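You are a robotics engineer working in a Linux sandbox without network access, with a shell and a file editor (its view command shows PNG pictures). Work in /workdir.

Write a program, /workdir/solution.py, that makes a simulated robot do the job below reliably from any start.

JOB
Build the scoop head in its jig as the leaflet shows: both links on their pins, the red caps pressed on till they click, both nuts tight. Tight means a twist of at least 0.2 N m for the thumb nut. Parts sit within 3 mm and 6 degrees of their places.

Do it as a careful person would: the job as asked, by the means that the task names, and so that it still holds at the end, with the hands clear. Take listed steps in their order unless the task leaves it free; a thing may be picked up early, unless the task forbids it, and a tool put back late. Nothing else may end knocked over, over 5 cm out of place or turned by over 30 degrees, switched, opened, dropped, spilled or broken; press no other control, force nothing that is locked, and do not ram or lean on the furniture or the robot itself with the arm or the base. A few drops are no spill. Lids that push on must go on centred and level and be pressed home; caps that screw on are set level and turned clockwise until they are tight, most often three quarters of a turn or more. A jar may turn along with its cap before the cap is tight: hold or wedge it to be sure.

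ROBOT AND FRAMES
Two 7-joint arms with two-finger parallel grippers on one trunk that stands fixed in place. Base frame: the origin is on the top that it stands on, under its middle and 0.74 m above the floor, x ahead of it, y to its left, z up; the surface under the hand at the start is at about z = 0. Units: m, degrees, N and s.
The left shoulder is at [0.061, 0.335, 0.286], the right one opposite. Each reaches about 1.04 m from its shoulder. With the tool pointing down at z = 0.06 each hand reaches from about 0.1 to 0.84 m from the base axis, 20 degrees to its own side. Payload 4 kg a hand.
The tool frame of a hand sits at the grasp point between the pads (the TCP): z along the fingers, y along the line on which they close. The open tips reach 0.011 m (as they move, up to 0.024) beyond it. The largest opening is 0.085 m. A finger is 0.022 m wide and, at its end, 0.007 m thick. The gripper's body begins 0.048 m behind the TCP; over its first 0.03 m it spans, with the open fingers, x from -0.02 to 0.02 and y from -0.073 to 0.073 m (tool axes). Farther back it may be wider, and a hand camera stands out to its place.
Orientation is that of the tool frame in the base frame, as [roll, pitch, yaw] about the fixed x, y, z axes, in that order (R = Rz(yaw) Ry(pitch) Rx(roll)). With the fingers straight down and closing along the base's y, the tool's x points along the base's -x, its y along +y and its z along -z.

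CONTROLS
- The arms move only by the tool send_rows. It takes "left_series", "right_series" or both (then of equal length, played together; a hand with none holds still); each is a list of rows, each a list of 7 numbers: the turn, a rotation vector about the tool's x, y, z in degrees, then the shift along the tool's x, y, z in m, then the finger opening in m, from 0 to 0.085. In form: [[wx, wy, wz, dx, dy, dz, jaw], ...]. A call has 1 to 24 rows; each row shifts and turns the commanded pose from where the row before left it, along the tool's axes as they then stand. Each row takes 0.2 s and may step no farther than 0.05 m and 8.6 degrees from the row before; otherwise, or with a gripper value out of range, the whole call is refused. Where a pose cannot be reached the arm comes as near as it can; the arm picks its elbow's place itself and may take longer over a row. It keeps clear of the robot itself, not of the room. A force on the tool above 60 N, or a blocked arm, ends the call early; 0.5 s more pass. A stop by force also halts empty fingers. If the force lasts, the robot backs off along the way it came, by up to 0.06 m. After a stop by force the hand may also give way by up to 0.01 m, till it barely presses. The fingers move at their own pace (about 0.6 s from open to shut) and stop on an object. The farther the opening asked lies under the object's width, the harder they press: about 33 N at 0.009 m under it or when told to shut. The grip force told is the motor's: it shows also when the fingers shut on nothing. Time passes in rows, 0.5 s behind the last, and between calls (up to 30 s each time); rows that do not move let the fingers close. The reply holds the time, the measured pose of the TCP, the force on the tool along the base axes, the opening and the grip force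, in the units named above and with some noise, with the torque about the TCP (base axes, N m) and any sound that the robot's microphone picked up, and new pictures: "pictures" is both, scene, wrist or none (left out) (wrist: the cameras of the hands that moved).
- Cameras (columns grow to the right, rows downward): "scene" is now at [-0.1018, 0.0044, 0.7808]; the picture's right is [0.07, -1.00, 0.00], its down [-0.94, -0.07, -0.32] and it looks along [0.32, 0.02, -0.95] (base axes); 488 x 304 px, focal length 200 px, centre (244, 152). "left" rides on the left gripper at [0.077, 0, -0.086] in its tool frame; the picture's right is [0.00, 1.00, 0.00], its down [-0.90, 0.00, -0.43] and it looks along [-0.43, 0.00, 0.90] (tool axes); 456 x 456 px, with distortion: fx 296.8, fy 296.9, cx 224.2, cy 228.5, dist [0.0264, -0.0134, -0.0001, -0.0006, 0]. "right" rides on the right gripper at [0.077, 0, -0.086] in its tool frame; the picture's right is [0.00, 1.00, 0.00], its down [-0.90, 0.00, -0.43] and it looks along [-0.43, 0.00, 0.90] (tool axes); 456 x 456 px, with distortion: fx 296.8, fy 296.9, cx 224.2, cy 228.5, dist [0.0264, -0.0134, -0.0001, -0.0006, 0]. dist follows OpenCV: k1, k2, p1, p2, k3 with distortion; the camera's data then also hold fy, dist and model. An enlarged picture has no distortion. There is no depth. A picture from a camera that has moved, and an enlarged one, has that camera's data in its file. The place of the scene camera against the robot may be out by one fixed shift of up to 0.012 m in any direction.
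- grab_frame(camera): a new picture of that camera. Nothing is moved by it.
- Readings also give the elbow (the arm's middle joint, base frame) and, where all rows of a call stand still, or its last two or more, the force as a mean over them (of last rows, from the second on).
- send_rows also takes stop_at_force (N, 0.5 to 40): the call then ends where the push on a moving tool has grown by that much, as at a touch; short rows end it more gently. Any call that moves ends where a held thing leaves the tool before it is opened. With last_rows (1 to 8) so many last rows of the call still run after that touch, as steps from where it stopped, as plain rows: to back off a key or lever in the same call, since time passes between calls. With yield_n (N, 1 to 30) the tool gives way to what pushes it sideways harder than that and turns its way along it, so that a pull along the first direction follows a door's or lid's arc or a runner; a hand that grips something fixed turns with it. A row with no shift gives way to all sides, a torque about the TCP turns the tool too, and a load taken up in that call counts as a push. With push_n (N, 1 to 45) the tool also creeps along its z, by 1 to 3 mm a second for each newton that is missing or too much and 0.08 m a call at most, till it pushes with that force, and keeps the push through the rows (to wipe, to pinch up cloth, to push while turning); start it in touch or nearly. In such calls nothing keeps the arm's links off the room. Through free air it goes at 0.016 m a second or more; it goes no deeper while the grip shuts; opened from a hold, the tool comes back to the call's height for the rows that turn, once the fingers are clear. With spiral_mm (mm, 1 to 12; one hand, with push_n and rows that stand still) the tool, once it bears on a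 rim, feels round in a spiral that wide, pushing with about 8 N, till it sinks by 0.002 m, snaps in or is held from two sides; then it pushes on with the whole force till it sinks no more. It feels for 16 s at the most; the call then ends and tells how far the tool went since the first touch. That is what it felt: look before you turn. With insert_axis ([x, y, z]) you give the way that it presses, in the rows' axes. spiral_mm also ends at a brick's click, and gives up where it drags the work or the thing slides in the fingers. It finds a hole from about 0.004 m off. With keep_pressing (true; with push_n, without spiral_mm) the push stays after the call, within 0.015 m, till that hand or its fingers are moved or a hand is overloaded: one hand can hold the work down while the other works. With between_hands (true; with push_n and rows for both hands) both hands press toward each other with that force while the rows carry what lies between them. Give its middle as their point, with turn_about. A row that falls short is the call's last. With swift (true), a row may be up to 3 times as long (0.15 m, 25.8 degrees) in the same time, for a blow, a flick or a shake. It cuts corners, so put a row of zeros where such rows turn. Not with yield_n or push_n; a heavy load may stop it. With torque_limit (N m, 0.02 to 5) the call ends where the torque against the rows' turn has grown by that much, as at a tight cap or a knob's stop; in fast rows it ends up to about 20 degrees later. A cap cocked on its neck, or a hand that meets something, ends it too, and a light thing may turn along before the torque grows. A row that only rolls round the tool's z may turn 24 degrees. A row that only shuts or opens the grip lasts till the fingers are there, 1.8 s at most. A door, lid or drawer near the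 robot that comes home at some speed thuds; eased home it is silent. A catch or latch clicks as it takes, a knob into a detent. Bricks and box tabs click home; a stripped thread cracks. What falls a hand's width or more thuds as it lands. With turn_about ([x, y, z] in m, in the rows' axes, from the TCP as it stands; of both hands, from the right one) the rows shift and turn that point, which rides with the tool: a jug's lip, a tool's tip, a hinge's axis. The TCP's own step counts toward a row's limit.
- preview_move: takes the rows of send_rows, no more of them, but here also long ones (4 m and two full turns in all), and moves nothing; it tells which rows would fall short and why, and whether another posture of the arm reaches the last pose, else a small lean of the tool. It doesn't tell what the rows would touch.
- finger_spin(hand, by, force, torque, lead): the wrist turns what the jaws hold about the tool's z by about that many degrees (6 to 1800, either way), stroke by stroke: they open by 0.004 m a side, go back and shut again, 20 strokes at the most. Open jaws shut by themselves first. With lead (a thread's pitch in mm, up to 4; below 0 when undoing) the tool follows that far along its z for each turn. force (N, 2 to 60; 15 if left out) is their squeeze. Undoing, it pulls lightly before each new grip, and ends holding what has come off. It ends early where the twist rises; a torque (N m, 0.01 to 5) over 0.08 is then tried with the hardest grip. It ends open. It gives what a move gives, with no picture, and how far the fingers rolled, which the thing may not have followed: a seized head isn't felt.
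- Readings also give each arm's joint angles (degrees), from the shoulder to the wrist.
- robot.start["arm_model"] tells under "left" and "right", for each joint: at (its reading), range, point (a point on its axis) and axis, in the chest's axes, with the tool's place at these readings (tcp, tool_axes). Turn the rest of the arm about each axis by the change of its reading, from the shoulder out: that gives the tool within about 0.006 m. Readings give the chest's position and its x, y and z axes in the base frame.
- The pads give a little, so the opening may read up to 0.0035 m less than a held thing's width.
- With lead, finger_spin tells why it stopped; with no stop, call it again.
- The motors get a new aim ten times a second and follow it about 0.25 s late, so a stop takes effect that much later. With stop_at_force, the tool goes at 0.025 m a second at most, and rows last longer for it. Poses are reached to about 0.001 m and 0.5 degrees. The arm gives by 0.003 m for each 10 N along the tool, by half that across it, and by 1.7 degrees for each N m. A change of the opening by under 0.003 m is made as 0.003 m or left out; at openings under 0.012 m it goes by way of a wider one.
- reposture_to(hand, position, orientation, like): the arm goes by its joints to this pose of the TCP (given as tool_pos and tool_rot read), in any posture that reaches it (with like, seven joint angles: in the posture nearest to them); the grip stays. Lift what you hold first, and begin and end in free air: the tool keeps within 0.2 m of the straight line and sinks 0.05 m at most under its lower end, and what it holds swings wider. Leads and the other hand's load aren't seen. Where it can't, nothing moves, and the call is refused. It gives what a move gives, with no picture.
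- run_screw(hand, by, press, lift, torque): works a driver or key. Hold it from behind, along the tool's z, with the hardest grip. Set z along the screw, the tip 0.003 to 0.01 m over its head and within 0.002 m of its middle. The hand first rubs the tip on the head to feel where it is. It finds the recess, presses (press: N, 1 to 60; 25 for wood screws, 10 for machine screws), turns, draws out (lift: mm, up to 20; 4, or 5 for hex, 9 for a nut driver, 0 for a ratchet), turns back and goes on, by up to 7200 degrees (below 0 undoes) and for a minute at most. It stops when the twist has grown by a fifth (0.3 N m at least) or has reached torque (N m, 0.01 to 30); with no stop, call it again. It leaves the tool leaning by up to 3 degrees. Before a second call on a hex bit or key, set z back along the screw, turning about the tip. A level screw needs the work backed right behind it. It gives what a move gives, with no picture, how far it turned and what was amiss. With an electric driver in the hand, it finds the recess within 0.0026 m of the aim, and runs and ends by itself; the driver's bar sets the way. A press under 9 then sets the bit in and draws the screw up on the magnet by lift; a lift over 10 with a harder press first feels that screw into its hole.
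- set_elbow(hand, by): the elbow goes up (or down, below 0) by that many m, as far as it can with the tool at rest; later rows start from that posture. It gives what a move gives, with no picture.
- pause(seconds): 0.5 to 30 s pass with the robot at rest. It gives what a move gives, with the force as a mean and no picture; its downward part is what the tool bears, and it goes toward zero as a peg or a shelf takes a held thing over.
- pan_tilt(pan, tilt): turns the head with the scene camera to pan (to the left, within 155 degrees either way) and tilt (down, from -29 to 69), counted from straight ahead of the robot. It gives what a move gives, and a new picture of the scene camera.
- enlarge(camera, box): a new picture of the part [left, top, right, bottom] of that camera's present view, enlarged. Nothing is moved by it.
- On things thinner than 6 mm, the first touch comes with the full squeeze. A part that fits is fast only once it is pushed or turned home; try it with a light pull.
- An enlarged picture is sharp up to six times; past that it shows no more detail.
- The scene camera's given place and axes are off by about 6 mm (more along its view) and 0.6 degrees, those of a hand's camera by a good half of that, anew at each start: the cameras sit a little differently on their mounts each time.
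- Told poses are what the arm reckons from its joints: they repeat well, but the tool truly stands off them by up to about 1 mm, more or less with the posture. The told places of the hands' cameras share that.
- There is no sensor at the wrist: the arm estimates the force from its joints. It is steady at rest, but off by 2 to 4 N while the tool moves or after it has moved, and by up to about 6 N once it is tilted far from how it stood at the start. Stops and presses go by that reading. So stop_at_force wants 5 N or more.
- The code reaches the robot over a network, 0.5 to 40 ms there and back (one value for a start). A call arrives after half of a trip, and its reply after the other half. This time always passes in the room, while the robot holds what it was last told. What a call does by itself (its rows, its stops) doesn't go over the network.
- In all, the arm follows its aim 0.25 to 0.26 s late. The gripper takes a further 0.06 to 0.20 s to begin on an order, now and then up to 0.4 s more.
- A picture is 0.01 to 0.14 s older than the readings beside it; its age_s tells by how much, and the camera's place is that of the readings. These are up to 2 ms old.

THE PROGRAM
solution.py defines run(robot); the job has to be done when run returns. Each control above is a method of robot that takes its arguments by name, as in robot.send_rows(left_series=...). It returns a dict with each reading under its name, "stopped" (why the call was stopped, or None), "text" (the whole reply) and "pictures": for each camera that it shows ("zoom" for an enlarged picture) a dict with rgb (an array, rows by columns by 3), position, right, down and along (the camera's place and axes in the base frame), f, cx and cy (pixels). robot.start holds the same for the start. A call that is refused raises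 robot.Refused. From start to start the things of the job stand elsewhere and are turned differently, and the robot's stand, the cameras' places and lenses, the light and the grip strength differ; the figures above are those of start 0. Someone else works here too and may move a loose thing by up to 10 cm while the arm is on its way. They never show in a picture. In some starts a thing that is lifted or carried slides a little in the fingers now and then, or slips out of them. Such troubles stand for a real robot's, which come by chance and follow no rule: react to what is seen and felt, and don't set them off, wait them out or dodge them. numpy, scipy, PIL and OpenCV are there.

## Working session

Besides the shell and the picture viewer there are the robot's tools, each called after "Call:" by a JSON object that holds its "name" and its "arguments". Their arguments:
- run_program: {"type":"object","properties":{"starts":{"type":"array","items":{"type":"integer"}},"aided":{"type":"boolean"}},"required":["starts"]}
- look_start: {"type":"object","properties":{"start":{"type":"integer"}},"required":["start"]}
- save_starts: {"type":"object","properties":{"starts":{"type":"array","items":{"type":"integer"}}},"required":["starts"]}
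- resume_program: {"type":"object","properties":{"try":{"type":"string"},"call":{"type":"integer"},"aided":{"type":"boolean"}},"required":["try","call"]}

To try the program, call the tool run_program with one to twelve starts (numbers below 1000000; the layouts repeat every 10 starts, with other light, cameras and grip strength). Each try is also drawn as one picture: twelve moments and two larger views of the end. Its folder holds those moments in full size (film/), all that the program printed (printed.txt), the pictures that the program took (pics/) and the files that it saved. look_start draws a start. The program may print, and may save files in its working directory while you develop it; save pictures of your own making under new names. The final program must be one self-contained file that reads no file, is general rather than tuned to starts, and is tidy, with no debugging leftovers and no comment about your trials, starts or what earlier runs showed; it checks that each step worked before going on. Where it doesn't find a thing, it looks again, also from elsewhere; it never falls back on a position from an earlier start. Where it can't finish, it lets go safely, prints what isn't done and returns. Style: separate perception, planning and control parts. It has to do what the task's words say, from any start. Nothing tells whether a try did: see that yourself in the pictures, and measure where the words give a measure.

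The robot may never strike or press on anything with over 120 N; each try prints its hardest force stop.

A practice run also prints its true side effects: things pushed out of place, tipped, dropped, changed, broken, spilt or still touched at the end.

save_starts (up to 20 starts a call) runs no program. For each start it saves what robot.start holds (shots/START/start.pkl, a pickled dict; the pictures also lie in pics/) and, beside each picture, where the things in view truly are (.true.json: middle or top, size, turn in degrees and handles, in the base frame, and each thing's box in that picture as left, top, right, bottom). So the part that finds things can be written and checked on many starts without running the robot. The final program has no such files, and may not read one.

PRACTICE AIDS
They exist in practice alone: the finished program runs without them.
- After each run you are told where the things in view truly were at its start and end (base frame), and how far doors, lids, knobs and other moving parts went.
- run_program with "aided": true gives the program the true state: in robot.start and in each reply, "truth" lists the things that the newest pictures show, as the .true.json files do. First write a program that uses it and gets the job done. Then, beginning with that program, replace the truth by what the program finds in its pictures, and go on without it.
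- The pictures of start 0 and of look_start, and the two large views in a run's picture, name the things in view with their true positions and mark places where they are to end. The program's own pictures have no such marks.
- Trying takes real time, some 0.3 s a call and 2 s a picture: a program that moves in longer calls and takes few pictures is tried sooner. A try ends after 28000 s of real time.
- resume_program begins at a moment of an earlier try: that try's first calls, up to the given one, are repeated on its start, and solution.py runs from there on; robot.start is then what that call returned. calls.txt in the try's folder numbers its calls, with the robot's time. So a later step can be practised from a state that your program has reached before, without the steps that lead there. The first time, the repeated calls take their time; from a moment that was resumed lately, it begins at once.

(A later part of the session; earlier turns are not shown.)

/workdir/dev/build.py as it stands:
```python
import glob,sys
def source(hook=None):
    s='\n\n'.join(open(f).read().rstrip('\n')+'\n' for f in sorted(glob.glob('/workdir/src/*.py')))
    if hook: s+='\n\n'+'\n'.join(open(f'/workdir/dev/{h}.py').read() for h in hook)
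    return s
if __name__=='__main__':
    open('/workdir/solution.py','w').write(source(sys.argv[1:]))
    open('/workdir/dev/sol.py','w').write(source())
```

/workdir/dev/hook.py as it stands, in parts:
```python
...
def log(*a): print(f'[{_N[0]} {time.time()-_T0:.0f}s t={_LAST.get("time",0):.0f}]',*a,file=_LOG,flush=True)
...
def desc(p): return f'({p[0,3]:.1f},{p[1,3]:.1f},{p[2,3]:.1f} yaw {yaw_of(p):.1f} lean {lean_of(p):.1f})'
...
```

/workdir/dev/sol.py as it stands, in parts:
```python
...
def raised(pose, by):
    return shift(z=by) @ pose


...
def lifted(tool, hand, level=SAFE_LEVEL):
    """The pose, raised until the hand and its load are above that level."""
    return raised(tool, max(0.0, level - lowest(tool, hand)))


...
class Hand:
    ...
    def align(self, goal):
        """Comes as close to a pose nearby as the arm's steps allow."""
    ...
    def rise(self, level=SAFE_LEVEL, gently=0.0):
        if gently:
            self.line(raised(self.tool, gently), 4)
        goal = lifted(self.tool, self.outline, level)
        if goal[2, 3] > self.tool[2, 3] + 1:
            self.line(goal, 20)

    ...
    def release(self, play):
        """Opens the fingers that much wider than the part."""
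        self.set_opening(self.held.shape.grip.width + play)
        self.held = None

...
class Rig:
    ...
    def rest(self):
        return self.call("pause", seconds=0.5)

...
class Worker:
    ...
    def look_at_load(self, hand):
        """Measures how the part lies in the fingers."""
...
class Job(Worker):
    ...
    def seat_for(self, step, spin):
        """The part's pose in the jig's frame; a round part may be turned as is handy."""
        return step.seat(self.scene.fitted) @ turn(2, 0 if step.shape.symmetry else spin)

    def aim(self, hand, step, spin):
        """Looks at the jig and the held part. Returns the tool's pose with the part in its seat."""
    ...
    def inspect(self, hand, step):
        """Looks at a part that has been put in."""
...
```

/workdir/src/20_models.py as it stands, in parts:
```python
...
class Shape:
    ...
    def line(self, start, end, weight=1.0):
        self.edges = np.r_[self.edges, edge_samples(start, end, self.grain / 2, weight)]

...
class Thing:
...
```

```bash
cd /workdir && cat src/60_control.py dev/hook.py dev/cfg.py dev/off.py dev/ed.py dev/lg.sh
```

```text
# =============================================================================
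# Control
# =============================================================================

class Trouble(Exception):
    """Something went wrong that another try may put right."""


class GiveUp(Exception):
    """The job cannot be finished."""


def camera_pose(picture):
    pose = shift(*1000 * np.asarray(picture["position"]))
    u, _, vt = np.linalg.svd(np.array([picture["right"], picture["down"], picture["along"]]).T)
    pose[:3, :3] = u @ vt
    return pose


class Hand:
    """One arm with its gripper and its camera."""

    AIM_STEP, AIM_TURN = 1.09, 0.5      # the arm takes its aims in steps of this size

    def __init__(self, rig, name):
        self.rig, self.name = rig, name
        start = rig.robot.start
        foot, shoulder = 1000 * (np.array(start["arm_model"][name]["point"][:2]) + start["chest position"])
        self.model = ArmModel(name, (*foot[:2], shoulder[2]))
        self.read(start)
        picture = start["pictures"][name]
        self.told_mount = self.mount = inv(self.tool) @ camera_pose(picture)
        self.lens = picture["f"], np.array([picture["cx"], picture["cy"]]), len(picture["rgb"])
        self.table_colour = None
        self.opening = WIDEST_OPENING
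        self.held = None        # a Thing with its pose in the tool frame
        self.calibrated = False
        self.waiting = False    # whether it stands out of the other's way

    def read(self, reply):
        value = lambda key: np.array(reply[f"{self.name}_{key}"], float)
        self.tool = shift(*1000 * value("tool_pos"))
        self.tool[:3, :3] = Rotation.from_euler("xyz", value("tool_rot"), degrees=True).as_matrix()
        self.joints, self.elbow = value("joint angles"), 1000 * value("elbow")
        self.force, self.torque, self.width = value("force"), value("torque"), 1000 * float(value("width"))

    @property
    def outline(self):
        """The hand and its load as balls in the tool frame."""
        balls = hand_balls(min(self.width, WIDEST_OPENING))
        return np.r_[balls, carry_balls(self.held.pose, self.held.shape.balls)] if self.held else balls

    @property
    def body(self):
        return np.r_[self.model.column, self.model.limb_balls(self.tool, self.elbow),
                     carry_balls(self.tool, hand_balls(min(self.width, WIDEST_OPENING)))]

    # ---- moving ----

    def send(self, steps, **options):
        """Plays steps (shift, turn) in the tool's axes. Returns the reply to the last call."""
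        rows = [[*map(float, step[3:]), *(float(mm) / 1000 for mm in step[:3]), self.opening / 1000]
                for step in steps]
        for first in range(0, len(rows), 24):
            reply = self.rig.call("send_rows", **{f"{self.name}_series": rows[first:first + 24]}, **options)
            if reply["stopped"]:
                break
        return reply

    def follow(self, poses, **options):
        return self.send([to_step(inv(a) @ b) for a, b in zip([self.tool] + poses, poses)], **options)

    def line(self, goal, stride=25.0, **options):
        step = to_step(inv(self.tool) @ goal)
        count = math.ceil(max(np.linalg.norm(step[:3]), 5.5 * np.linalg.norm(step[3:]), 0.01) / stride)
        return self.follow([self.tool @ from_step(step * (i + 1) / count) for i in range(count)], **options)

    def error_to(self, goal):
        """The shift and the turn, about the base's axes, that are left to the goal."""
        return np.r_[goal[:3, 3] - self.tool[:3, 3], to_step(goal @ inv(self.tool))[3:]]

    def align(self, goal):
        """Comes as close to a pose nearby as the arm's steps allow."""
        self.line(goal, 10)
        steps = np.repeat([self.AIM_STEP, self.AIM_TURN], 3)
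        for _ in range(3):
            error = self.error_to(goal)
            error = np.round(error / steps) * steps * (abs(error) > 0.6 * steps)
            if not error.any():
                break
            self.line(shift(*self.tool[:3, 3] + error[:3]) @ from_step([0, 0, 0, *error[3:]])
                      @ shift(*-self.tool[:3, 3]) @ self.tool)

    def lower(self, by, force, stride=5.0):
        """Goes straight down until it meets that force. Returns whether it did."""
        return bool(self.line(raised(self.tool, -by), stride, stop_at_force=force)["stopped"])

    def feel(self, way, force):
        """Slides along a short way, given in the base frame, while pushing lightly down."""
        step = np.r_[way @ self.tool[:3, :3] / 2, 0, 0, 0]
        return self.send([step, step], push_n=force)

    def rise(self, level=SAFE_LEVEL, gently=0.0):
        if gently:
            self.line(raised(self.tool, gently), 4)
        goal = lifted(self.tool, self.outline, level)
        if goal[2, 3] > self.tool[2, 3] + 1:
            self.line(goal, 20)

    def set_opening(self, opening):
        self.opening = float(np.clip(opening, 0, WIDEST_OPENING))
        return self.send([np.zeros(6)])

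    def release(self, play):
        """Opens the fingers that much wider than the part."""
        self.set_opening(self.held.shape.grip.width + play)
        self.held = None

    def tidy_posture(self, room):
        """Brings the elbow back on top, which the plans count on, if there is room for that."""
        posture = self.model.posture(self.tool)
        if posture is None or (math.dist(self.elbow, self.model.frames(posture)[0]) < 75 and not (
                (abs(self.joints) > 135) & (abs(self.joints) > abs(posture) + 8))[::2].any()):
            return True
        hand = self.outline
        least = min(0.0, room.clearance(self.tool, hand, self.elbow) - 3)
        for joints in np.linspace(self.joints, posture, 9)[1:-1]:
            elbow, tool = self.model.frames(joints)
            if room.clearance(tool, hand, elbow) < least or room.low_clearance(tool, hand) < 10:
                return False
        try:
            self.rig.call("reposture_to", hand=self.name, position=(self.tool[:3, 3] / 1000).tolist(),
                          orientation=Rotation.from_matrix(self.tool[:3, :3]).as_euler("xyz", degrees=True).tolist(),
                          like=posture.tolist())
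        except self.rig.robot.Refused:
            return False
        return True

    def fly(self, route, room):
        """Follows a route through the air and checks that it got there."""
        for leg in route:
            for part in np.array_split(np.arange(len(leg)), math.ceil(len(leg) / 14)):
                goal = leg[part[-1]]
                reply = self.follow([leg[i] for i in part])
                self.check_load()
                error = self.error_to(goal)
                if reply["stopped"] or np.linalg.norm(error[:3]) > 8 or np.linalg.norm(error[3:]) > 3:
                    raise Trouble(f"the {self.name} arm fell short on its way")
                self.tidy_posture(room)

    def check_load(self):
        if self.held and abs(self.width - self.held.shape.grip.width + 1) > 4:
            lost, self.held = self.held, None
            raise Trouble(f"the {lost.shape.name} slipped out")

    # ---- looking ----

    def picture(self, target=None, half_size=0.0):
        """A view of that much round a target, or of all that the camera sees."""
        focal, centre, size = self.lens
        half, middle = size // 2, np.array([size // 2] * 2)
        if target is not None:
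            seen = carry(inv(self.tool @ self.mount), target)
            half = int(np.clip(focal * half_size / seen[2], size / 12, size / 2))
            middle = np.clip(centre + focal * seen[:2] / seen[2], half, size - half).astype(int)
        box = [int(edge) for edge in (*middle - half, *middle + half)]
        picture = self.rig.robot.enlarge(camera=self.name, box=box)["pictures"]["zoom"]
        self.tool[:3, :3] = (camera_pose(picture) @ inv(self.told_mount))[:3, :3]
        if target is None:
            self.table_colour = table_colour(picture["rgb"])
        opening = self.held.shape.grip.width + 0.5 if self.held else min(self.width, WIDEST_OPENING)
        own = carry_balls(self.tool, hand_balls(opening) + (0, 0, 0, 1))
        others = np.r_[MAST, self.model.column, self.rig.other(self).body] + (0, 0, 0, 5)
        return View(picture["rgb"], self.tool @ self.mount, picture["f"],
                    (picture["cx"] - 0.5, picture["cy"] - 0.5), self.table_colour, np.r_[own, others])


class Rig:
    """The robot: its two hands and its head camera."""

    def __init__(self, robot):
        self.robot = robot
        self.hands = [Hand(self, "left"), Hand(self, "right")]

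    def other(self, hand):
        return self.hands[hand is self.hands[0]]

    def call(self, control, **arguments):
        reply = getattr(self.robot, control)(**arguments)
        for hand in self.hands:
            hand.read(reply)
        return reply

    def rest(self):
        return self.call("pause", seconds=0.5)

    def overview(self):
        """The head camera's view, put together from enlarged tiles."""
        height, width = self.robot.start["pictures"]["scene"]["rgb"].shape[:2]
        w, h = width // 4, height // 4
        tiles = [[self.robot.enlarge(camera="scene", box=[w * i, h * j, w * i + w, h * j + h])["pictures"]["zoom"]
                  for i in range(4)] for j in range(4)]
        rgb = np.vstack([np.hstack([tile["rgb"] for tile in row]) for row in tiles])
        first = tiles[0][0]
        balls = np.concatenate([MAST] + [hand.body for hand in self.hands]) + (0, 0, 0, 8)
        return View(rgb, camera_pose(first), first["f"], (first["cx"] - 0.5, first["cy"] - 0.5),
                    table_colour(rgb), balls)
# ---------------- dev hook ----------------
import pickle, os, time, traceback, json, io, functools
np.set_printoptions(precision=2,suppress=True,linewidth=220,legacy='1.25')
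CFG=json.load(open('/workdir/dev/cfg.json'))
_G=globals(); _T0=time.time(); _LOG=open('log.txt','w'); _N=[0]; _LAST={}; _SHOTS=[]
def log(*a): print(f'[{_N[0]} {time.time()-_T0:.0f}s t={_LAST.get("time",0):.0f}]',*a,file=_LOG,flush=True)
class Proxy:
    def __init__(s,r): s.__dict__['r']=r
    def __getattr__(s,n):
        f=getattr(s.r,n)
        if n in('start','Refused'): return f
        def g(**k):
            _N[0]+=1
            try: r=f(**k)
            except Exception as e:
                log('  REFUSED',n,e); raise
            if 'time' in r: _LAST.update(r)
            if n not in('enlarge',):
                h='left' if 'left_series' in k or k.get('hand')=='left' else 'right'
                o={a:b for a,b in k.items() if a not in('left_series','right_series','hand','position','orientation','like')}
                rows=k.get(h+'_series')
                extra=[l for l in r['text'].split('\n') if l.strip() and not l.startswith(('time','left_','right_','chest','head pan'))]
                log('  .',n,h[0],len(rows) if rows else '',o or '',np.array(r[h+'_tool_pos'])*1000,np.array(r[h+'_tool_rot']),'w',round(r[h+'_width']*1000,1),'F',np.array(r[h+'_force']),'|',' '.join(extra)[:400])
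            return r
        return g
_SH={s.name:s for s in [JIG,BOARD,LEAFLET,*PARTS_LIST]}
class _P(pickle.Pickler):
    def persistent_id(s,o):
        if isinstance(o,Shape): return ('shape',o.name)
        if isinstance(o,Proxy): return ('robot','')
        if isinstance(o,type) and _G.get(o.__name__) is o and o.__module__==Job.__module__: return ('cls',o.__name__)
def _load(path,robot):
    class U(pickle.Unpickler):
        def persistent_load(s,p): return _SH[p[1]] if p[0]=='shape' else robot if p[0]=='robot' else _G[p[1]]
    return U(open(path,'rb')).load()
def save(name,obj): 
    os.makedirs('st',exist_ok=True); _P(open(f'st/{_N[0]:04d}_{name.replace(" ","_")}.pkl','wb')).dump(obj)
def desc(p): return f'({p[0,3]:.1f},{p[1,3]:.1f},{p[2,3]:.1f} yaw {yaw_of(p):.1f} lean {lean_of(p):.1f})'
def overlay(v,things,name):
    k=1.5 if len(v.rgb)<600 else 1
    im=cv2.resize(v.rgb,None,fx=k,fy=k,interpolation=cv2.INTER_CUBIC);im=(255*(im/255.)**.7).astype(np.uint8)
    for t in things:
        eye=carry(inv(t.pose),v.eye);e=t.shape.edges_from(eye);e=e[~t.shape.solids.grown(-.15).hide(eye,e[:,:3])]
        P=carry(t.pose,e[:,:3]);P=P[~balls_hide(v.robot_balls,v.eye,P)]
        for u in v.project(P):
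            if abs(u).max()<4000: cv2.circle(im,(int(((u[0]+.5)*k-.5)*16),int(((u[1]+.5)*k-.5)*16)),16,(255,0,255),-1,cv2.LINE_AA,4)
    os.makedirs('ov',exist_ok=True); cv2.imwrite(f'ov/{v.n:04d}_{name.replace(" ","_")}.png',im[...,::-1])
_vinit=View.__init__
def _vi(s,*a):
    _vinit(s,*a); s.n=_N[0]
    if CFG.get('views',1): save('view',dict(s.__dict__))
View.__init__=_vi
_fit=fit_edges; _QUIET=[0]
def fit_edges(views,shape,guess,prior,reach,others=Solids()):
    f=_fit(views,shape,guess,prior,reach,others)
    if not _QUIET[0]:
        log('    fit',shape.name,[v.n for v in views],desc(f.pose),'d',to_step(inv(guess)@f.pose),'sup',round(f.support,2))
        for v in views[-1:]: overlay(v,[Thing(shape,f.pose)],shape.name)
        if CFG.get('views',1): save('fit_'+shape.name,([v.n for v in views],shape,guess,prior,reach,others.pieces,f.pose))
    return f
_upd=Scene.update
def _u(s,v):
    _QUIET[0]+=1; t=time.time(); _upd(s,v); _QUIET[0]-=1
    log('  update',round(time.time()-t,1),'s','; '.join(f'{t.shape.name} {t.centre[0]:.0f},{t.centre[1]:.0f},{t.pose[2,3]:.0f}' for t in s.loose)); overlay(v,s.loose+s.assembly(),'scene')
Scene.update=_u
def trace(cls,name,show=lambda r:''):
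    f=getattr(cls,name)
    @functools.wraps(f)
    def g(s,*a,**k):
        t=time.time(); log(name,*[getattr(x,'name',None) or (desc(x) if isinstance(x,np.ndarray) and x.shape==(4,4) else '') for x in a])
        try: r=f(s,*a,**k)
        except (Trouble,GiveUp) as e:
            if not getattr(e,'logged',0): log('  !!',type(e).__name__,e); e.logged=1
            raise
        x=show(r)
        if x: log(f'  {name} ->',x,f'{time.time()-t:.1f}s')
        return r
    setattr(cls,name,g)
def dplan(r):
    h,p=r; return f'{h.name} {p.part.shape.name} at {desc(p.part.pose)} grasp {desc(p.grasp)} open {p.opening} merit {p.merit:.0f} direct {p.direct} goal {desc(p.goal)}'
for n in CFG.get('trace',[]):
    if hasattr(Job,n): trace(Job,n,dplan if n=='choose' else lambda r:'')
_cal=calibrate
def calibrate(m,j,s):
    r=_cal(m,j,s); log('  calib',to_step(inv(m)@r[0]),desc(r[1]),[to_step(inv(r[1])@t@r[0]@inv(t@m)@f.pose) for t,f in s]); return r
_do=Job.do
class Halt(BaseException): pass
def _d(s,step):
    save('job_'+step.name,s); log('=== STEP',step.name)
    if step.name==CFG.get('stop'): raise Halt
    return _do(s,step)
Job.do=_d
_fin=Job.finish
def _f(s,hand,step,seat):
    save('held_'+step.name,(s,hand,step.name,seat))
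    if step.name==CFG.get('hold'): raise Halt
    return _fin(s,hand,step,seat)
Job.finish=_f
_tidy=Hand.tidy_posture
def _t(s,room):
    p=s.model.posture(s.tool)
    if 0: log('    drift',np.round(s.joints-p),'q',np.round(s.joints),'elbow',round(math.dist(s.elbow,s.model.frames(p)[0])))
    return _tidy(s,room)
Hand.tidy_posture=_t
def run(robot):
    robot=Proxy(robot)
    try:
        if CFG.get('resume'):
            _N[0]=int(os.path.basename(CFG['resume'])[:4]); job=_load(CFG['resume'],robot)
            if isinstance(job,tuple):
                job,hand,name,seat=job; step=[x for x in leaflet_steps() if x.name==name][0]
                _G.update(hand=hand,step=step,seat=seat)
                if not CFG.get('exec'):
                    try: job.finish(hand,step,seat)
                    except Trouble: job.recover()
        else: job=Job(robot)
        if CFG.get('exec'): exec(open(CFG['exec']).read(),{**_G,'job':job,'robot':robot})
        else: job.run()
    except Halt: print('halt')
    except Exception:
        log(traceback.format_exc()); print(traceback.format_exc()[-500:])
    print('calls',_N[0],'real',round(time.time()-_T0),'sim',_LAST.get('time'))
import json,sys,subprocess
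c=dict(trace='calibrate search look_at_part look_at_load choose pick put_down aim slide_on insert make_way go'.split())
for a in sys.argv[1:]:
    k,v=a.split('=');c[k]=int(v) if v.isdigit() else v
json.dump(c,open('/workdir/dev/cfg.json','w'))
subprocess.run(['python3','/workdir/dev/build.py','hook'])
"""offline helpers"""
import pickle,sys,time,numpy as np,cv2
sys.path.insert(0,'/workdir/dev')
from sol import *
np.set_printoptions(precision=1,suppress=True,linewidth=200,legacy='1.25')
def tool_of(r,h):
    T=shift(*np.array(r[h+'_tool_pos'])*1000);T[:3,:3]=Rotation.from_euler('xyz',r[h+'_tool_rot'],degrees=True).as_matrix();return T
def cam_of(p):
    T=shift(*np.array(p['position'])*1000);U,_,V=np.linalg.svd(np.array([p['right'],p['down'],p['along']]).T);T[:3,:3]=U@V;return T
ARMS={h:ArmModel(h,(60,y,286)) for h,y in(('left',330),('right',-330))}
def robot_balls(st):
    b=[MAST]
    for h,a in ARMS.items():
        T=tool_of(st,h);b+=[a.column,a.limb_balls(T,np.array(st[h+'_elbow'])*1000),carry_balls(T,hand_balls(st[h+'_width']*1000))]
    return np.concatenate(b)
def mosaic(s):
    st,t=pickle.load(open(f'/workdir/runs/011_start{s}/tiles.pkl','rb'))
    im=np.vstack([np.hstack([z['rgb'] for z in t[4*r:4*r+4]]) for r in range(4)])
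    return st,View(im,cam_of(t[0]),t[0]['f'],(t[0]['cx']-.5,t[0]['cy']-.5),table_colour(im),robot_balls(st)+(0,0,0,8))
PAL=[(BLUE,(60,90,140)),(NEUTRAL,(130,130,130)),(WOOD,(170,130,80)),(PALE,(230,230,230)),(DARK,(20,20,20)),(GREEN,(0,200,0)),(ORANGE,(255,120,0)),(RED,(255,0,0)),(YELLOW,(255,255,0)),(BLOCKED,(90,0,90))]
def flagpic(v):
    o=np.zeros(v.rgb.shape,np.uint8);o[:]=(0,255,255)
    for f,c in PAL:o[v.flags&f>0]=c
    return o
def draw(v,things,im=None,k=1,col=(255,0,255),label=True):
    if im is None:
        im=cv2.resize(v.rgb,None,fx=k,fy=k,interpolation=cv2.INTER_CUBIC);im=(255*(im/255.)**.7).astype(np.uint8)
    for t in things:
        eye=carry(inv(t.pose),v.eye);e=t.shape.edges_from(eye);e=e[~t.shape.solids.grown(-.15).hide(eye,e[:,:3])]
        for u in v.project(carry(t.pose,e[:,:3])):
            if abs(u).max()<4000: cv2.circle(im,(int(((u[0]+.5)*k-.5)*16),int(((u[1]+.5)*k-.5)*16)),16,col,-1,cv2.LINE_AA,4)
        u=v.project(t.centre)*k
        if label and abs(u).max()<4000: cv2.putText(im,t.shape.name,(int(u[0])+12,int(u[1])-12),0,.5,(255,255,0),1)
    return im
def sheet(ims,out='/workdir/pics/a.png',c=2,w=None):
    ims=[cv2.resize(i,(w,int(w*i.shape[0]/i.shape[1])),interpolation=cv2.INTER_AREA) if w else i for i in ims]
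    H=max(i.shape[0] for i in ims);W=max(i.shape[1] for i in ims)
    ims=[np.pad(i,((0,H-i.shape[0]),(0,W-i.shape[1]),(0,0))) for i in ims]
    while len(ims)%c: ims.append(ims[0]*0)
    cv2.imwrite(out,np.vstack([np.hstack(ims[i:i+c]) for i in range(0,len(ims),c)])[...,::-1])
import sol,glob,os
SH={s.name:s for s in [JIG,BOARD,LEAFLET,*PARTS_LIST]}
def load(path):
    class U(pickle.Unpickler):
        def persistent_load(s,p): return SH[p[1]] if p[0]=='shape' else None if p[0]=='robot' else getattr(sol,p[1])
    return U(open(path,'rb')).load()
def rundir(r): return sorted(glob.glob(f'/workdir/runs/{r}*'))[0]
def view(r,n):
    d=load(f'{rundir(r)}/st/{n:04d}_view.pkl');return View(d['rgb'],d['pose'],d['focal'],d['centre'],d['table'],d['robot_balls'])
def desc(p): return f'({p[0,3]:.1f},{p[1,3]:.1f},{p[2,3]:.1f} yaw {yaw_of(p):.1f} lean {lean_of(p):.1f})'
def sub(f,a,b):
    f='/workdir/src/'+[x for x in __import__('os').listdir('/workdir/src') if x.startswith(f)][0]
    s=open(f).read(); assert s.count(a)==1,(f,a,s.count(a)); open(f,'w').write(s.replace(a,b))
def cut(f,a,b,new):
    f='/workdir/src/'+[x for x in __import__('os').listdir('/workdir/src') if x.startswith(f)][0]
    s=open(f).read(); assert s.count(a)==1,(f,a,s.count(a)); i=s.index(a); j=s.index(b,i+1) if b else len(s); open(f,'w').write(s[:i]+new+s[j:])
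#!/bin/bash
# lg.sh RUN [from] [to] : log without joint hints
f=$(ls -d /workdir/runs/$1* | head -1)/log.txt
sed -e 's/\(left\|right\) joints allow a turn about the tool.s z of: \[[^]]*\]//; s/ \+/ /g; s/send_rows/sr/; s/stop_at_force/saf/; s/| *$//' $f | awk -v a=${2:-0} -v b=${3:-99999} '{ if (match($0,/^\[[0-9]+/)) n=substr($0,2,RLENGTH-1)+0; if (n>=a && n<=b) print }' | cut -c1-${W:-260}
```

```bash
cd /workdir && W=190 dev/lg.sh 018 189 | head -230
```

```text
[189 2s t=0] insert right slider (-49.0,0.0,52.0 yaw 0.0 lean 0.0)
[189 2s t=0] aim right slider (-49.0,0.0,52.0 yaw 0.0 lean 0.0)
[189 2s t=0] go right (228.0,173.3,138.2 yaw 89.7 lean 179.9)
[189 3s t=0] make_way left
[190 9s t=269] . sr l 12 [332.8 393.4 207.2] [-179.8 0.2 -22.7] w 17.6 F [-0.1 1.7 -0.7] 
[191 12s t=272] . sr l 12 [134.1 609.1 259.3] [179.6 0.3 75.1] w 17.6 F [ 1.3 2.5 -0.1] 
[192 17s t=275] . sr r 13 [319.9 80.8 137.9] [180. 0.2 9.4] w 25.9 F [ 0.2 -0.8 0.3] 
[193 22s t=278] . sr r 13 [228. 172.9 138.3] [179.8 -0.2 89.8] w 25.9 F [0.6 0.7 0.8] 
[194 23s t=278] look_at_load right
[195 24s t=278] fit slider [195] (227.2,123.2,112.2 yaw -90.7 lean 0.6) d [ 0.12 -0.63 0.19 0.01 0.33 -0.39] sup 0.71
[195 24s t=278] fit jig [194, 195] (226.7,74.8,-0.5 yaw -90.0 lean 0.0) d [-0.04 -0.7 -0.55 0. -0.02 0.34] sup 0.87
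[196 25s t=280] . sr r 1 [226.7 174. 137.7] [-179.7 0.3 90.5] w 25.9 F [ 0.4 0.1 -0.3] 
[197 26s t=280] . sr r 2 [227.2 173.8 125.3] [179.8 0.3 90.5] w 25.9 F [ 0.4 -0.1 -0.3] 
[197 26s t=280] slide_on right slider (227.0,173.7,77.3 yaw 90.4 lean 179.8)
[198 32s t=284] . sr r 18 {'saf': 8} [227.4 174.7 78. ] [179.7 -0.1 90.5] w 25.9 F [ 0. -0.7 7.2] 
[199 33s t=285] . sr r 2 [227.3 171.3 78.3] [179.7 -0.1 90.5] w 25.9 F [-0.3 -1. 3.7] 
[200 36s t=287] . sr r 1 [227.3 171.1 78.2] [179.7 -0.1 90.5] w 32.0 F [ 0.3 -0.6 -0.2] 
[201 38s t=289] . sr r 4 [227.7 169.5 91.8] [179.7 -0.1 90.5] w 32.0 F [-0.8 -0.1 -1. ] 
[202 39s t=290] . sr r 3 [227.7 170.1 136.2] [179.7 -0.2 90.5] w 32.0 F [-0.1 1.2 -0.2] 
[202 39s t=290] go right (224.2,139.5,139.6 yaw 90.5 lean 179.6)
[203 40s t=290] . sr r 1 [224.1 139.6 139.8] [179.6 -0.2 90.5] w 32.0 F [0. 0.8 0.8] 
[204 41s t=290] fit jig [204] (226.7,75.4,-0.5 yaw -90.0 lean 0.0) d [-0.6 -0.05 -0. 0. 0. 0. ] sup 0.89
[204 41s t=290] fit left jaw [204] (240.6,75.2,21.6 yaw -89.0 lean 0.0) d [ 0.06 -0.04 0.08 0. -0. -0.54] sup 0.85
[204 41s t=290] fit right jaw [204] (212.7,75.6,21.1 yaw -90.8 lean 0.1) d [ 0.07 -0.02 0.09 0. 0. -0.65] sup 0.79
[204 41s t=290] fit slider [204] (227.1,121.3,51.6 yaw -89.8 lean 0.0) d [-0.69 0.51 0.03 -0. 0. 0.19] sup 0.84
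[204 41s t=290] fit slider [204] (227.5,121.6,52.3 yaw -89.5 lean 0.1) d [-0.26 0.37 0.74 0.02 0.08 0.28] sup 0.89
[204 41s t=290] search 
[204 41s t=290] === STEP left link
[204 41s t=290] search 
[204 41s t=290] choose (-12.2,24.5,61.0 yaw 19.6 lean 0.0) 
[204 41s t=290] choose -> left link at (212.2,-261.4,14.5 yaw 86.0 lean 0.1) grasp (213.0,-250.4,40.5 yaw -94.0 lean 179.9) open 23.4 merit 29 direct True goal (251.2,87.7,60.5 yaw -70.3 lea
[204 41s t=290] look_at_part left 
[204 41s t=290] go left (213.0,-235.1,150.2 yaw -94.0 lean 179.9)
[204 42s t=290] make_way right
[205 45s t=295] . sr r 14 [ 452.3 -345.5 202.2] [179.3 0.1 7.4] w 32.0 F [-1.2 1.6 -0.4] 
[206 48s t=298] . sr r 14 [ 136.4 -611.3 260.7] [-179.7 0.1 -74.8] w 32.0 F [2. 0.7 0.9] 
[207 51s t=302] . sr l 11 [411.1 496.6 259.7] [-179.8 0.2 18.7] w 17.6 F [1.9 1.3 0.8] 
[208 54s t=304] . sr l 11 [501.8 124.9 260.7] [-180. 0.1 -37.7] w 17.6 F [1.3 0.8 0.6] 
[209 56s t=308] . sr l 11 [ 215.1 -235.4 260.7] [179.9 -0.1 -93.8] w 17.6 F [1.3 1.3 0.7] 
[210 57s t=309] . sr l 3 [ 212.9 -235.8 149.9] [179.8 -0.1 -93.9] w 17.6 F [3. 0.2 0. ] 
[211 58s t=309] update 0.1 s nut 392,396,0; nut 30,185,-0; board 180,483,-0; link 126,464,15; cover 259,-123,-0; cap 336,171,-1; board 269,-265,-1; link 213,-261,14; cap 237,-92,8
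[211 58s t=309] choose (-12.2,24.5,61.0 yaw 19.6 lean 0.0) 
[211 58s t=309] choose -> left link at (212.8,-260.9,14.3 yaw 85.8 lean 0.1) grasp (213.5,-249.9,40.3 yaw -94.2 lean 179.9) open 23.4 merit 29 direct True goal (251.2,87.7,60.5 yaw -70.3 lea
[211 58s t=309] pick left 
[211 58s t=309] go left (213.5,-249.9,136.1 yaw -94.2 lean 179.9)
[212 60s t=311] . sr l 1 [ 212.7 -250. 136.6] [-179.6 -0.1 -94.3] w 23.6 F [ 0. 0.7 -0.1] 
[213 61s t=312] . sr l 4 [ 213.6 -249.1 56.8] [179.8 0. -94.3] w 23.6 F [1. 1.6 1.1] 
[214 62s t=312] fit link [211, 214] (213.2,-257.9,1.1 yaw 85.5 lean 0.0) d [-0.31 -0.33 1.14 -0. 0. -0.29] sup 0.41
[214 62s t=312] fit link [211, 214] (213.0,-259.4,9.5 yaw 85.9 lean 0.0) d [ 0.06 -0.19 1.48 -0. -0. 0.02] sup 0.75
[214 62s t=312] fit link [211, 214] (212.9,-260.5,14.7 yaw 85.8 lean 0.0) d [ 0.58 -0.11 -0.35 -0. 0.01 0.01] sup 0.97
[215 63s t=313] . sr l 1 [ 213.7 -250. 56.6] [179.8 -0.1 -94.3] w 23.6 F [ 1.4 1. -0.3] 
[216 64s t=315] . sr l 4 {'saf': 8} [ 213.8 -249.5 40.4] [179.8 0. -94.3] w 23.6 F [0.7 1.5 0.7] 
[217 65s t=316] . sr l 1 [ 213.7 -249.5 40.4] [-179.7 0.1 -94.3] w 11.5 F [ 1. 1.4 -0.2] 
[218 67s t=317] . sr l 2 [ 213.6 -250.1 49.3] [-179.7 0. -94.3] w 11.5 F [ 0.3 2.5 -0.2] 
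[219 69s t=318] . sr l 5 [ 213.3 -249.6 136.9] [-179.7 0.1 -94.3] w 11.5 F [ 0.2 1.2 -0.1] 
[219 69s t=318] insert left left link 
[219 69s t=318] aim left left link 
[219 69s t=318] go left (260.7,102.7,137.8 yaw -70.3 lean 179.9)
[220 72s t=321] . sr l 12 [259.3 102.6 137.8] [-180. -0.1 -70.2] w 11.5 F [ 1.2 0.9 -0.1] 
[221 73s t=321] look_at_load left
[222 74s t=321] fit link [222] (263.6,92.7,112.3 yaw -70.6 lean 0.2) d [-0.32 0.72 0.23 -0.03 -0. -0.38] sup 0.88
[222 74s t=321] fit jig [221, 222] (227.7,75.5,0.5 yaw -90.1 lean 0.0) d [-0.05 1.1 0.95 -0. 0.01 -0.14] sup 0.87
[222 74s t=321] fit left jaw [221, 222] (241.7,75.1,22.6 yaw -89.3 lean 0.0) d [ 0.12 -0.07 -0.01 0.01 0.01 -0.14] sup 0.87
[222 74s t=321] fit right jaw [221, 222] (213.6,75.7,22.1 yaw -91.2 lean 0.1) d [-0.01 -0.17 0.01 0.01 -0. -0.24] sup 0.96
[222 74s t=321] fit slider [221, 222] (228.6,121.6,52.5 yaw -89.8 lean 0.0) d [-0.29 0.28 -0.02 -0. 0. 0.09] sup 0.96
[223 75s t=322] . sr l 1 [248.3 97.5 138.3] [-179.9 0.5 -70.7] w 11.5 F [1.2 0.4 0.5] 
[224 77s t=324] . sr l 4 [248.5 97.2 107.6] [179.9 0.1 -70.2] w 11.5 F [1. 1.5 0. ] 
[225 78s t=324] . sr l 1 [248.4 97.3 107.7] [179.9 0.1 -70.7] w 11.5 F [ 1. 1.1 -0.4] 
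[225 78s t=324] slide_on left left link (248.2,97.4,87.0 yaw -70.5 lean 179.8)
[226 82s t=326] . sr l 8 {'saf': 8} [248.3 97.3 87.3] [179.9 0.2 -70.7] w 11.5 F [0.8 2.5 1.9] | stopped in row 8 (left hand): the force on the tool changed by as much as was asked; the comm
[227 84s t=328] . sr l 1 [248.3 97.3 87.3] [179.9 0.2 -70.7] w 17.6 F [0.9 2.4 1.4] 
[228 85s t=329] . sr l 4 [248.4 96.7 103.6] [179.9 0.1 -70.7] w 17.6 F [ 0.2 1.6 -0.4] 
[229 86s t=330] . sr l 2 [247.8 97.3 136.6] [179.9 0.1 -70.7] w 17.6 F [-0.3 1.4 0.3] 
[229 86s t=330] go left (240.6,110.5,144.1 yaw -70.7 lean 179.9)
[230 86s t=331] . sr l 1 [241.6 110.5 143.8] [179.9 0.1 -70.6] w 17.6 F [ 0.9 0.8 -0.2] 
[231 87s t=331] fit jig [231] (227.8,75.0,0.4 yaw -90.2 lean 0.1) d [ 0.5 0.08 -0.07 0. 0. -0.11] sup 0.79
[231 87s t=331] fit left jaw [231] (241.7,74.7,22.5 yaw -89.3 lean 0.0) d [-0.15 0.01 -0.03 -0. -0.01 0.17] sup 0.85
[231 87s t=331] fit right jaw [231] (213.7,75.3,22.0 yaw -91.1 lean 0.1) d [-0.14 0.02 -0.03 -0. -0.01 0.27] sup 0.98
[231 87s t=331] fit slider [231] (228.9,120.3,52.5 yaw -89.6 lean 0.1) d [ 0.86 0.12 0. -0. 0. 0.33] sup 0.94
[231 87s t=331] fit link [231] (252.7,86.9,62.0 yaw -71.2 lean 0.0) d [ 0.11 0.13 0.6 0. -0.01 -0.12] sup 0.98
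[231 87s t=331] === STEP right link
[231 87s t=331] search 
[231 87s t=331] choose (-12.4,-23.8,61.0 yaw -21.1 lean 0.0) 
[231 88s t=331] choose -> left link at (126.0,464.1,14.6 yaw 109.7 lean 0.0) grasp (120.1,480.5,42.5 yaw 109.7 lean 145.0) open 23.4 merit 4 direct False goal (288.9,327.9,0.0 yaw 120.0 lean
[231 88s t=331] look_at_part left 
[231 88s t=331] go left (107.4,526.7,138.2 yaw 109.7 lean 145.0)
[232 91s t=334] . sr l 12 [286.6 397.3 140.5] [173.8 17.4 22.4] w 17.6 F [ 0.3 0. -0.1] 
[233 94s t=337] . sr l 11 [107.1 527.4 139.6] [179.7 34.8 109.6] w 17.6 F [2.3 1.8 0.5] 
[234 97s t=341] . reposture_to l [107.2 527.4 139.8] [179.6 34.9 109.5] w 17.6 F [ 1.7 -0.1 -0.9] 
[235 99s t=341] update 0.1 s nut 30,185,-0; cover 259,-123,-0; cap 336,171,-1; board 269,-265,-1; cap 237,-92,8; board 180,482,-0; link 125,467,16; nut 392,396,-0
[235 99s t=341] choose (-12.4,-23.8,61.0 yaw -21.1 lean 0.0) 
[235 99s t=341] choose -> left link at (125.4,466.5,16.5 yaw 109.7 lean 0.2) grasp (119.5,483.0,44.3 yaw 109.7 lean 144.8) open 23.4 merit 4 direct False goal (268.9,307.9,0.0 yaw 120.0 lean
[235 99s t=341] pick left 
[235 99s t=341] go left (119.5,483.0,138.0 yaw 109.7 lean 144.8)
[236 101s t=342] . sr l 2 [119.4 482.4 138. ] [-179.8 34.9 110. ] w 23.6 F [ 1.2 2.8 -0.3] 
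[237 102s t=344] . sr l 4 [119.7 482.7 60.7] [-179.7 35.5 109.8] w 23.6 F [2.1 1.3 0. ] 
[238 103s t=344] fit link [235, 238] (131.2,449.8,1.2 yaw 109.8 lean 0.0) d [ 2.08 0.16 1.16 -0. 0. 0.09] sup 0.36
[238 103s t=344] fit link [235, 238] (128.7,457.8,8.9 yaw 109.5 lean 0.0) d [ 0.85 -0.2 0.94 0. 0. -0.18] sup 0.53
[238 103s t=344] fit link [235, 238] (126.5,463.2,15.1 yaw 109.4 lean 0.0) d [-1.72 0.07 0.07 0. -0.02 -0.3 ] sup 0.92
[239 104s t=344] . sr l 1 [120.6 479.9 59.2] [179.5 35.1 108.9] w 23.6 F [1. 1.3 0.1] 
[240 105s t=345] . sr l 1 [120.6 479.8 59.2] [-179.9 34.9 109.2] w 23.6 F [ 1.8 2.2 -0.5] 
[241 107s t=346] . sr l 4 {'saf': 8} [120.8 480. 43.1] [-179.9 35. 109.2] w 23.6 F [2.2 1.1 0.1] 
[242 108s t=347] . sr l 1 [120.8 480. 43.1] [-179.9 35. 109.2] w 11.5 F [2.2 0.9 0.4] 
[243 109s t=348] . sr l 2 [120.8 480.2 51.1] [-179.9 34.9 109.2] w 11.5 F [ 1.4 1.4 -1. ] 
[244 112s t=350] . sr l 5 [121.3 479.7 140.5] [-179.9 35. 109.2] w 11.5 F [ 2.9 0.7 -1. ] 
[244 112s t=350] put_down left (268.9,307.9,0.0 yaw 120.0 lean 0.0)
[244 112s t=350] go left (277.8,292.5,140.0 yaw -60.0 lean 145.0)
[245 116s t=353] . sr l 14 [212.1 422.3 140. ] [-179.6 32.2 21.7] w 11.5 F [0.9 0.7 0.1] 
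[246 119s t=355] . reposture_to l [212.2 421.4 139.9] [-179.2 32.2 21.9] w 11.5 F [ 0.7 0.4 -0.1] 
[247 123s t=358] . sr l 13 [277.5 292.8 140.7] [-179.9 34.5 -59.9] w 11.5 F [ 0.8 2. -0.3] 
[248 124s t=360] . sr l 5 [277.7 292.7 53.8] [179.8 35.2 -60.3] w 11.5 F [ 0.1 1.5 -0.6] 
[249 126s t=362] . sr l 5 {'saf': 8} [277.4 293.2 33.1] [179.7 35.2 -60.3] w 11.5 F [-0.6 1.1 -0.8] 
[250 128s t=363] . sr l 6 {'saf': 6} [278.1 292.8 28.2] [179.8 35.1 -60.3] w 11.5 F [0.9 2.2 1. ] | stopped in row 6 (left hand): the force on the tool changed by as much as was asked; the c
[251 129s t=364] . sr l 1 [278. 292.9 28.2] [179.8 35.1 -60.3] w 19.6 F [0.8 2.3 0.7] 
[252 130s t=366] . sr l 5 [278. 292.6 44.1] [179.8 35.1 -60.3] w 19.6 F [ 0. 2.1 -0.1] 
[253 132s t=367] . sr l 5 [277.9 292.3 138.3] [179.8 35. -60.2] w 19.6 F [-0.1 2.6 -0.4] 
[253 132s t=367] search 
[253 132s t=367] choose (-12.4,-23.8,61.0 yaw -21.1 lean 0.0) 
[253 132s t=367] choose -> right link at (268.9,307.9,0.0 yaw 120.0 lean 0.0) grasp (263.4,317.4,26.0 yaw 120.0 lean 180.0) open 23.4 merit 33 direct True goal (204.1,87.4,61.4 yaw -111.4 le
[253 132s t=367] look_at_part right 
[253 132s t=367] go right (271.9,300.6,141.3 yaw 120.0 lean 180.0)
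[253 132s t=367] make_way left
[254 135s t=370] . sr l 9 [270.3 460.8 199.4] [-175.4 16.8 8.3] w 19.6 F [ 0.3 0.2 -0.8] 
[255 137s t=372] . sr l 9 [135.1 610.2 260.4] [-180. 0.1 75.1] w 19.6 F [ 0.7 2.4 -0.2] 
[256 138s t=373] . sr r 1 [ 131.9 -594. 260.2] [-179.9 0.1 -74.6] w 32.0 F [ 0. 1.2 -0.4] 
[257 141s t=376] . sr r 9 [ 333.9 -337.3 260.5] [-180. 0.5 -1.4] w 32.0 F [-1.1 -0.3 -1.1] 
[258 144s t=378] . sr r 9 [145.6 -71.3 260.8] [179.7 0. 71.5] w 32.0 F [0.5 0.8 1. ] 
[259 147s t=381] . sr r 9 [271.6 301. 260.5] [-180. 0. 120.1] w 32.0 F [-1.8 0.4 0.2] 
[260 148s t=382] . sr r 3 [271.6 301.2 141.4] [179.9 0. 120.1] w 32.0 F [-1. 3.8 2.1] 
[261 151s t=385] . reposture_to r [272. 301. 140.7] [-179.8 0.1 120.1] w 32.0 F [-1.4 -0.1 1.4] 
[262 152s t=385] update 0.1 s cover 259,-123,-0; board 269,-265,-1; cap 237,-92,8; board 180,482,-0; link 268,309,-0; cap 336,169,-1; nut 392,396,0; nut 391,7,-0
[262 152s t=385] choose (-12.4,-23.8,61.0 yaw -21.1 lean 0.0) 
[262 152s t=385] choose -> right link at (268.4,309.3,-0.2 yaw 120.4 lean 0.1) grasp (262.8,318.7,25.8 yaw 120.4 lean 179.9) open 23.4 merit 33 direct True goal (204.1,87.4,61.4 yaw -111.4 l
[262 152s t=385] pick right 
[262 152s t=385] go right (262.8,318.7,136.1 yaw 120.4 lean 179.9)
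[263 153s t=386] . sr r 1 [262.6 318.7 136.5] [179.7 0. 120.5] w 23.9 F [-0.4 -0.4 1. ] 
[264 155s t=388] . sr r 5 [262.6 319.7 42.1] [179.6 0. 120.5] w 23.9 F [-0.5 -0.1 1.5] 
[265 156s t=388] fit link [262, 265] (267.8,308.7,-0.7 yaw 120.4 lean 0.0) d [-0.29 0.79 -0.66 -0. -0.01 -0.08] sup 0.68
[265 156s t=388] fit link [262, 265] (266.8,311.2,6.4 yaw 120.5 lean 0.0) d [ 0.06 0.45 -1.62 -0. -0. 0.02] sup 0.55
[265 156s t=388] fit link [262, 265] (265.7,313.9,13.8 yaw 120.2 lean 0.0) d [ 0.84 0.1 -1.24 -0. -0. -0.29] sup 0.54
[266 157s t=389] . sr r 1 [262.6 318.3 42. ] [-179.9 -0.3 120.2] w 23.9 F [-0.5 0.2 1.6] 
[267 158s t=390] . sr r 4 {'saf': 8} [262.4 317.9 25.2] [-179.8 -0.2 120. ] w 23.9 F [ 1.1 -0.2 1.5] 
[268 160s t=391] . sr r 1 [262.4 318. 25.1] [-179.9 -0.2 120. ] w 11.5 F [ 1.1 -0.2 1.6] 
[269 161s t=392] . sr r 2 [262.3 317.5 33. ] [-179.8 -0.2 120. ] w 11.5 F [-1.8 0.7 -0.9] 
[270 163s t=394] . sr r 6 [261.9 317.8 137.8] [-179.8 -0.2 120. ] w 11.5 F [-0.2 1.7 -1.7] 
[270 163s t=394] insert right right link 
[270 163s t=394] aim right right link 
[270 163s t=394] go right (195.0,102.5,137.8 yaw 68.6 lean 179.8)
[271 166s t=396] . sr r 9 [196.1 102.6 138.7] [-179.8 -0.2 68.7] w 11.5 F [0.1 2.4 0.7] 
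[272 167s t=396] look_at_load right
[273 167s t=396] fit link [273] (191.5,92.6,112.9 yaw -111.1 lean 0.1) d [ 0.22 -0.59 -0.06 0.06 -0.12 0.08] sup 0.88
[273 167s t=396] fit jig [272, 273] (226.7,75.3,-0.1 yaw -90.0 lean 0.0) d [-0.33 -1.09 -0.52 0.03 -0.02 0.23] sup 0.9
[273 167s t=396] fit left jaw [272, 273] (240.6,75.0,22.1 yaw -88.9 lean 0.0) d [ 0.18 -0.03 0.17 0. -0. 0.12] sup 0.89
[273 167s t=396] fit right jaw [272, 273] (212.7,75.3,21.6 yaw -90.8 lean 0.1) d [ 0.27 0.11 0.19 -0. 0.01 0.02] sup 0.86
[273 167s t=396] fit slider [272, 273] (227.7,120.2,51.9 yaw -89.2 lean 0.0) d [0.38 0.1 0.01 0. 0. 0.18] sup 0.98
[274 169s t=397] . sr r 1 [207. 97. 137.7] [179.8 -0.4 68.9] w 11.5 F [ 0.2 -1.1 0.3] 
[275 172s t=399] . sr r 4 [208. 98.2 107.3] [-179.7 -0.1 68.3] w 11.5 F [-0.6 0.1 0.3] 
[276 173s t=400] . sr r 1 [208. 97. 107.7] [179.8 -0.4 68.9] w 11.5 F [-0.1 0.7 0.8] 
[276 173s t=400] slide_on right right link (207.6,97.3,86.7 yaw 68.7 lean 179.6)
[277 177s t=402] . sr r 8 {'saf': 8} [207.7 96.9 87.1] [179.9 -0.4 68.9] w 11.5 F [ 0.3 -1. 6.8] 
[278 180s t=403] . sr r 1 [207.7 96.8 87.1] [179.8 -0.4 68.9] w 17.6 F [ 1. -1.2 1. ] 
[279 182s t=404] . sr r 4 [208.2 97.1 99.9] [179.8 -0.4 68.9] w 17.6 F [ 0.1 1.1 -0.2] 
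[280 183s t=405] . sr r 2 [207.5 97.2 136.4] [179.8 -0.4 68.8] w 17.6 F [0.4 0.6 1.2] 
[280 183s t=405] go right (185.9,53.7,148.8 yaw 68.8 lean 179.6)
[281 185s t=406] . sr r 2 [186.3 52.6 148.1] [179.8 -0.5 68.9] w 17.6 F [-0.3 -0.1 0.3] 
[282 186s t=406] fit jig [282] (226.8,75.5,-0.1 yaw -90.0 lean 0.0) d [-0.17 0.07 0.04 0.01 -0. -0.01] sup 0.92
[282 186s t=406] fit left jaw [282] (240.7,75.2,22.1 yaw -89.1 lean 0.0) d [-0.03 0. -0.01 -0. -0. -0.2 ] sup 0.94
[282 186s t=406] fit right jaw [282] (212.8,75.5,21.7 yaw -89.6 lean 0.1) d [ 0.05 0. 0.03 -0. 0. 1.21] sup 0.94
[282 186s t=406] fit slider [282] (228.1,120.3,52.0 yaw -88.8 lean 0.0) d [ 0.14 0.29 0.02 -0. -0. 0.44] sup 0.98
[282 186s t=406] fit link [282] (203.9,87.1,61.4 yaw -111.2 lean 0.0) d [ 0.21 0.9 0.45 -0.01 -0.04 0.02] sup 0.98
[282 186s t=406] === STEP left cap
[282 186s t=406] search 
[282 186s t=406] choose (21.0,36.2,69.0 yaw 0.0 lean 0.0) 
[282 186s t=406] choose -> right cap at (335.8,169.0,-1.4 yaw 0.0 lean 0.2) grasp (335.8,169.1,26.0 yaw 0.0 lean 179.8) open 26.0 merit 38 direct True goal (263.0,54.5,68.9 yaw -60.0 lean 0.
[282 186s t=406] look_at_part right 
[282 186s t=406] go right (320.4,171.4,137.9 yaw 0.0 lean 179.8)
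[283 189s t=409] . sr r 9 [320.5 172.6 137.9] [179.5 0. 0.2] w 17.6 F [-1.6 0.1 1.2] 
[284 190s t=409] update 0.0 s cover 259,-123,-0; board 269,-265,-1; cap 237,-92,8; board 180,482,-0; nut 392,396,0; nut 391,7,-0; cap 335,170,-1
[284 190s t=409] choose (21.0,36.2,69.0 yaw 0.0 lean 0.0) 
[284 190s t=409] choose -> right cap at (335.4,170.3,-1.4 yaw 0.0 lean 0.2) grasp (335.5,170.3,26.0 yaw -60.0 lean 179.8) open 26.0 merit 38 direct True goal (263.0,54.5,68.9 yaw -60.0 lean 
[284 190s t=409] pick right 
[284 190s t=409] go right (335.5,170.3,136.0 yaw -60.0 lean 179.8)
[285 192s t=412] . sr r 8 [335.9 170.1 136.4] [179.7 0.4 -60.2] w 26.5 F [0. 0.8 1.4] 
[286 195s t=414] . reposture_to r [336.5 169.9 136.7] [179.6 0.5 -60.3] w 26.5 F [-1.7 0.9 1.3] 
[287 197s t=416] . sr r 5 [334.8 170.1 47.4] [179.9 0.2 -60.2] w 26.5 F [-0.7 1.5 0. ] 
[288 197s t=416] fit cap [284, 288] (335.9,170.3,-0.3 yaw 0.0 lean 0.0) d [ 0.18 0.02 -0.27 0. -0. -0. ] sup 0.94
[288 197s t=416] fit cap [284, 288] (336.2,170.2,6.3 yaw 0.0 lean 0.0) d [-1.76 -0.19 -1.69 -0. 0. -0. ] sup 0.49
[289 198s t=417] . sr r 1 [336.7 170.4 48.7] [179.9 0.2 -59.7] w 26.5 F [ 0.9 -1.8 0.5] 
[290 199s t=417] . sr r 1 [335.3 170.6 49.3] [-179.8 0.1 -60.1] w 26.5 F [-0.5 0.9 -0.4] 
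[291 200s t=418] . sr r 1 [335.7 170.3 47.6] [-179.9 0. -60.1] w 26.5 F [ 0.4 -0.1 0.9] 
[292 201s t=419] . sr r 1 [335.6 170.2 48.3] [-179.9 0. -60.1] w 26.5 F [2. 0.1 0.6] 
[293 202s t=420] . sr r 5 {'saf': 8} [335.5 169.9 27.4] [-179.9 0. -60.1] w 26.5 F [-0.1 0.4 1.7] 
[294 203s t=421] . sr r 1 [335.7 170.4 27.8] [-179.9 0. -60.1] w 14.0 F [0.4 0.6 1.3] 
[295 204s t=422] . sr r 2 [335.7 170.5 35.8] [-179.9 0. -60.1] w 14.0 F [-0.3 0.8 0.4] 
[296 207s t=424] . sr r 6 [335.2 170.1 140.1] [-179.9 0. -60.1] w 14.0 F [-0.4 1.1 0.2] 
```

```bash
cd /workdir && cat > dev/x1.py <<'E'
spin=seat
goal=job.aim(hand,step,spin)
hand.line(lifted(goal,hand.outline),20)
hand.align(raised(goal,step.entry-job.seat_for(step,spin)[2,3]+3))
log('goal',desc(goal))
for f in (6,6,8,10,10):
    r=hand.line(raised(hand.tool,-(hand.tool[2,3]-goal[2,3]+4)),2,stop_at_force=f)
    log('h',hand.tool[2,3]-goal[2,3],r['text'][-400:])
    job.rig.rest()
    log('h',hand.tool[2,3]-goal[2,3])
    if 'click' in r['text']: break
print([k for k in r])
job.look_at_load(hand)
hand.release(6)
hand.rise(gently=16)
job.scene.fitted[step.name]=Thing(step.shape,job.seat_for(step,spin))
job.inspect(hand,step)
E
python3 dev/cfg.py resume=/workdir/runs/018_start0/st/0296_held_left_cap.pkl exec=/workdir/dev/x1.py
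```

```text
(no output)
```

Call:
{"name": "resume_program", "arguments": {"try": "018_start0", "call": 296}}

```text
start 0: the program ran to its end; ended at 447 s after 24 calls; force stops 0; side effects: none; picture: runs/019_start0/film.png
truly, at the start (base frame, m): scoop jaw middle [0.278, 0.311, 0.029], turned -98.0 degrees; scoop jaw middle [0.003, -0.108, 0.029], turned -117.0 degrees; link middle [0.212, -0.262, 0.019], turned -94.0 degrees; slider middle [0.367, 0.056, 0.009], turned -160.0 degrees; cover plate middle [0.258, -0.123, 0.004], turned -117.0 degrees; pin cap middle [0.336, 0.169, 0.007], turned -156.0 degrees; thumb nut middle [0.394, 0.396, 0.009], turned -18.0 degrees; pin cap middle [0.236, -0.092, 0.015], turned 13.0 degrees; thumb nut middle [0.413, -0.381, 0.009], turned -111.0 degrees; scoop leaflet middle [0.559, 0.092, 0.133], turned -94.0 degrees; parts board middle [0.181, 0.483, 0.009], turned -70.0 degrees; insulating tape middle [0.622, 0.545, 0.01], turned -90.0 degrees
truly, at the end (base frame, m): scoop jaw middle [0.204, 0.033, 0.051], turned -1.0 degrees; bush middle [0.228, 0.15, 0.062], turned 32.0 degrees; link middle [0.204, 0.087, 0.066], turned 69.0 degrees; scoop jaw middle [0.25, 0.033, 0.051], turned -1.0 degrees; bush middle [0.227, 0.2, 0.062], turned -62.0 degrees; link middle [0.252, 0.087, 0.066], turned -71.0 degrees; slider middle [0.227, 0.171, 0.061], turned 2.0 degrees; cover plate middle [0.258, -0.123, 0.004], turned -117.0 degrees; pin cap middle [0.263, 0.053, 0.078], turned -156.0 degrees; thumb nut middle [0.394, 0.396, 0.009], turned -18.0 degrees; thumb nut middle [0.413, -0.381, 0.009], turned -111.0 degrees; parts board middle [0.181, 0.483, 0.009], turned -70.0 degrees;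 scoop leaflet middle [0.559, 0.092, 0.133], turned -94.0 degrees; parts board middle [0.269, -0.265, 0.009], turned -94.0 degrees
['stopped', 'text', 'time', 'left_tool_pos', 'left_tool_rot', 'left_force', 'left_torque', 'left_width', 'left_gripper_force', 'left_joint angles', 'left_elbow', 'right_tool_pos', 'right_tool_rot', 'right_force', 'right_torque', 'right_width', 'right_gripper_force', 'right_joint angles', 'right_elbow', "right joints allow a turn about the tool's z of", 'chest position', 'chest axes', 'head pan, tilt', 'pictures']
calls 320 real 273 sim 446.5
```

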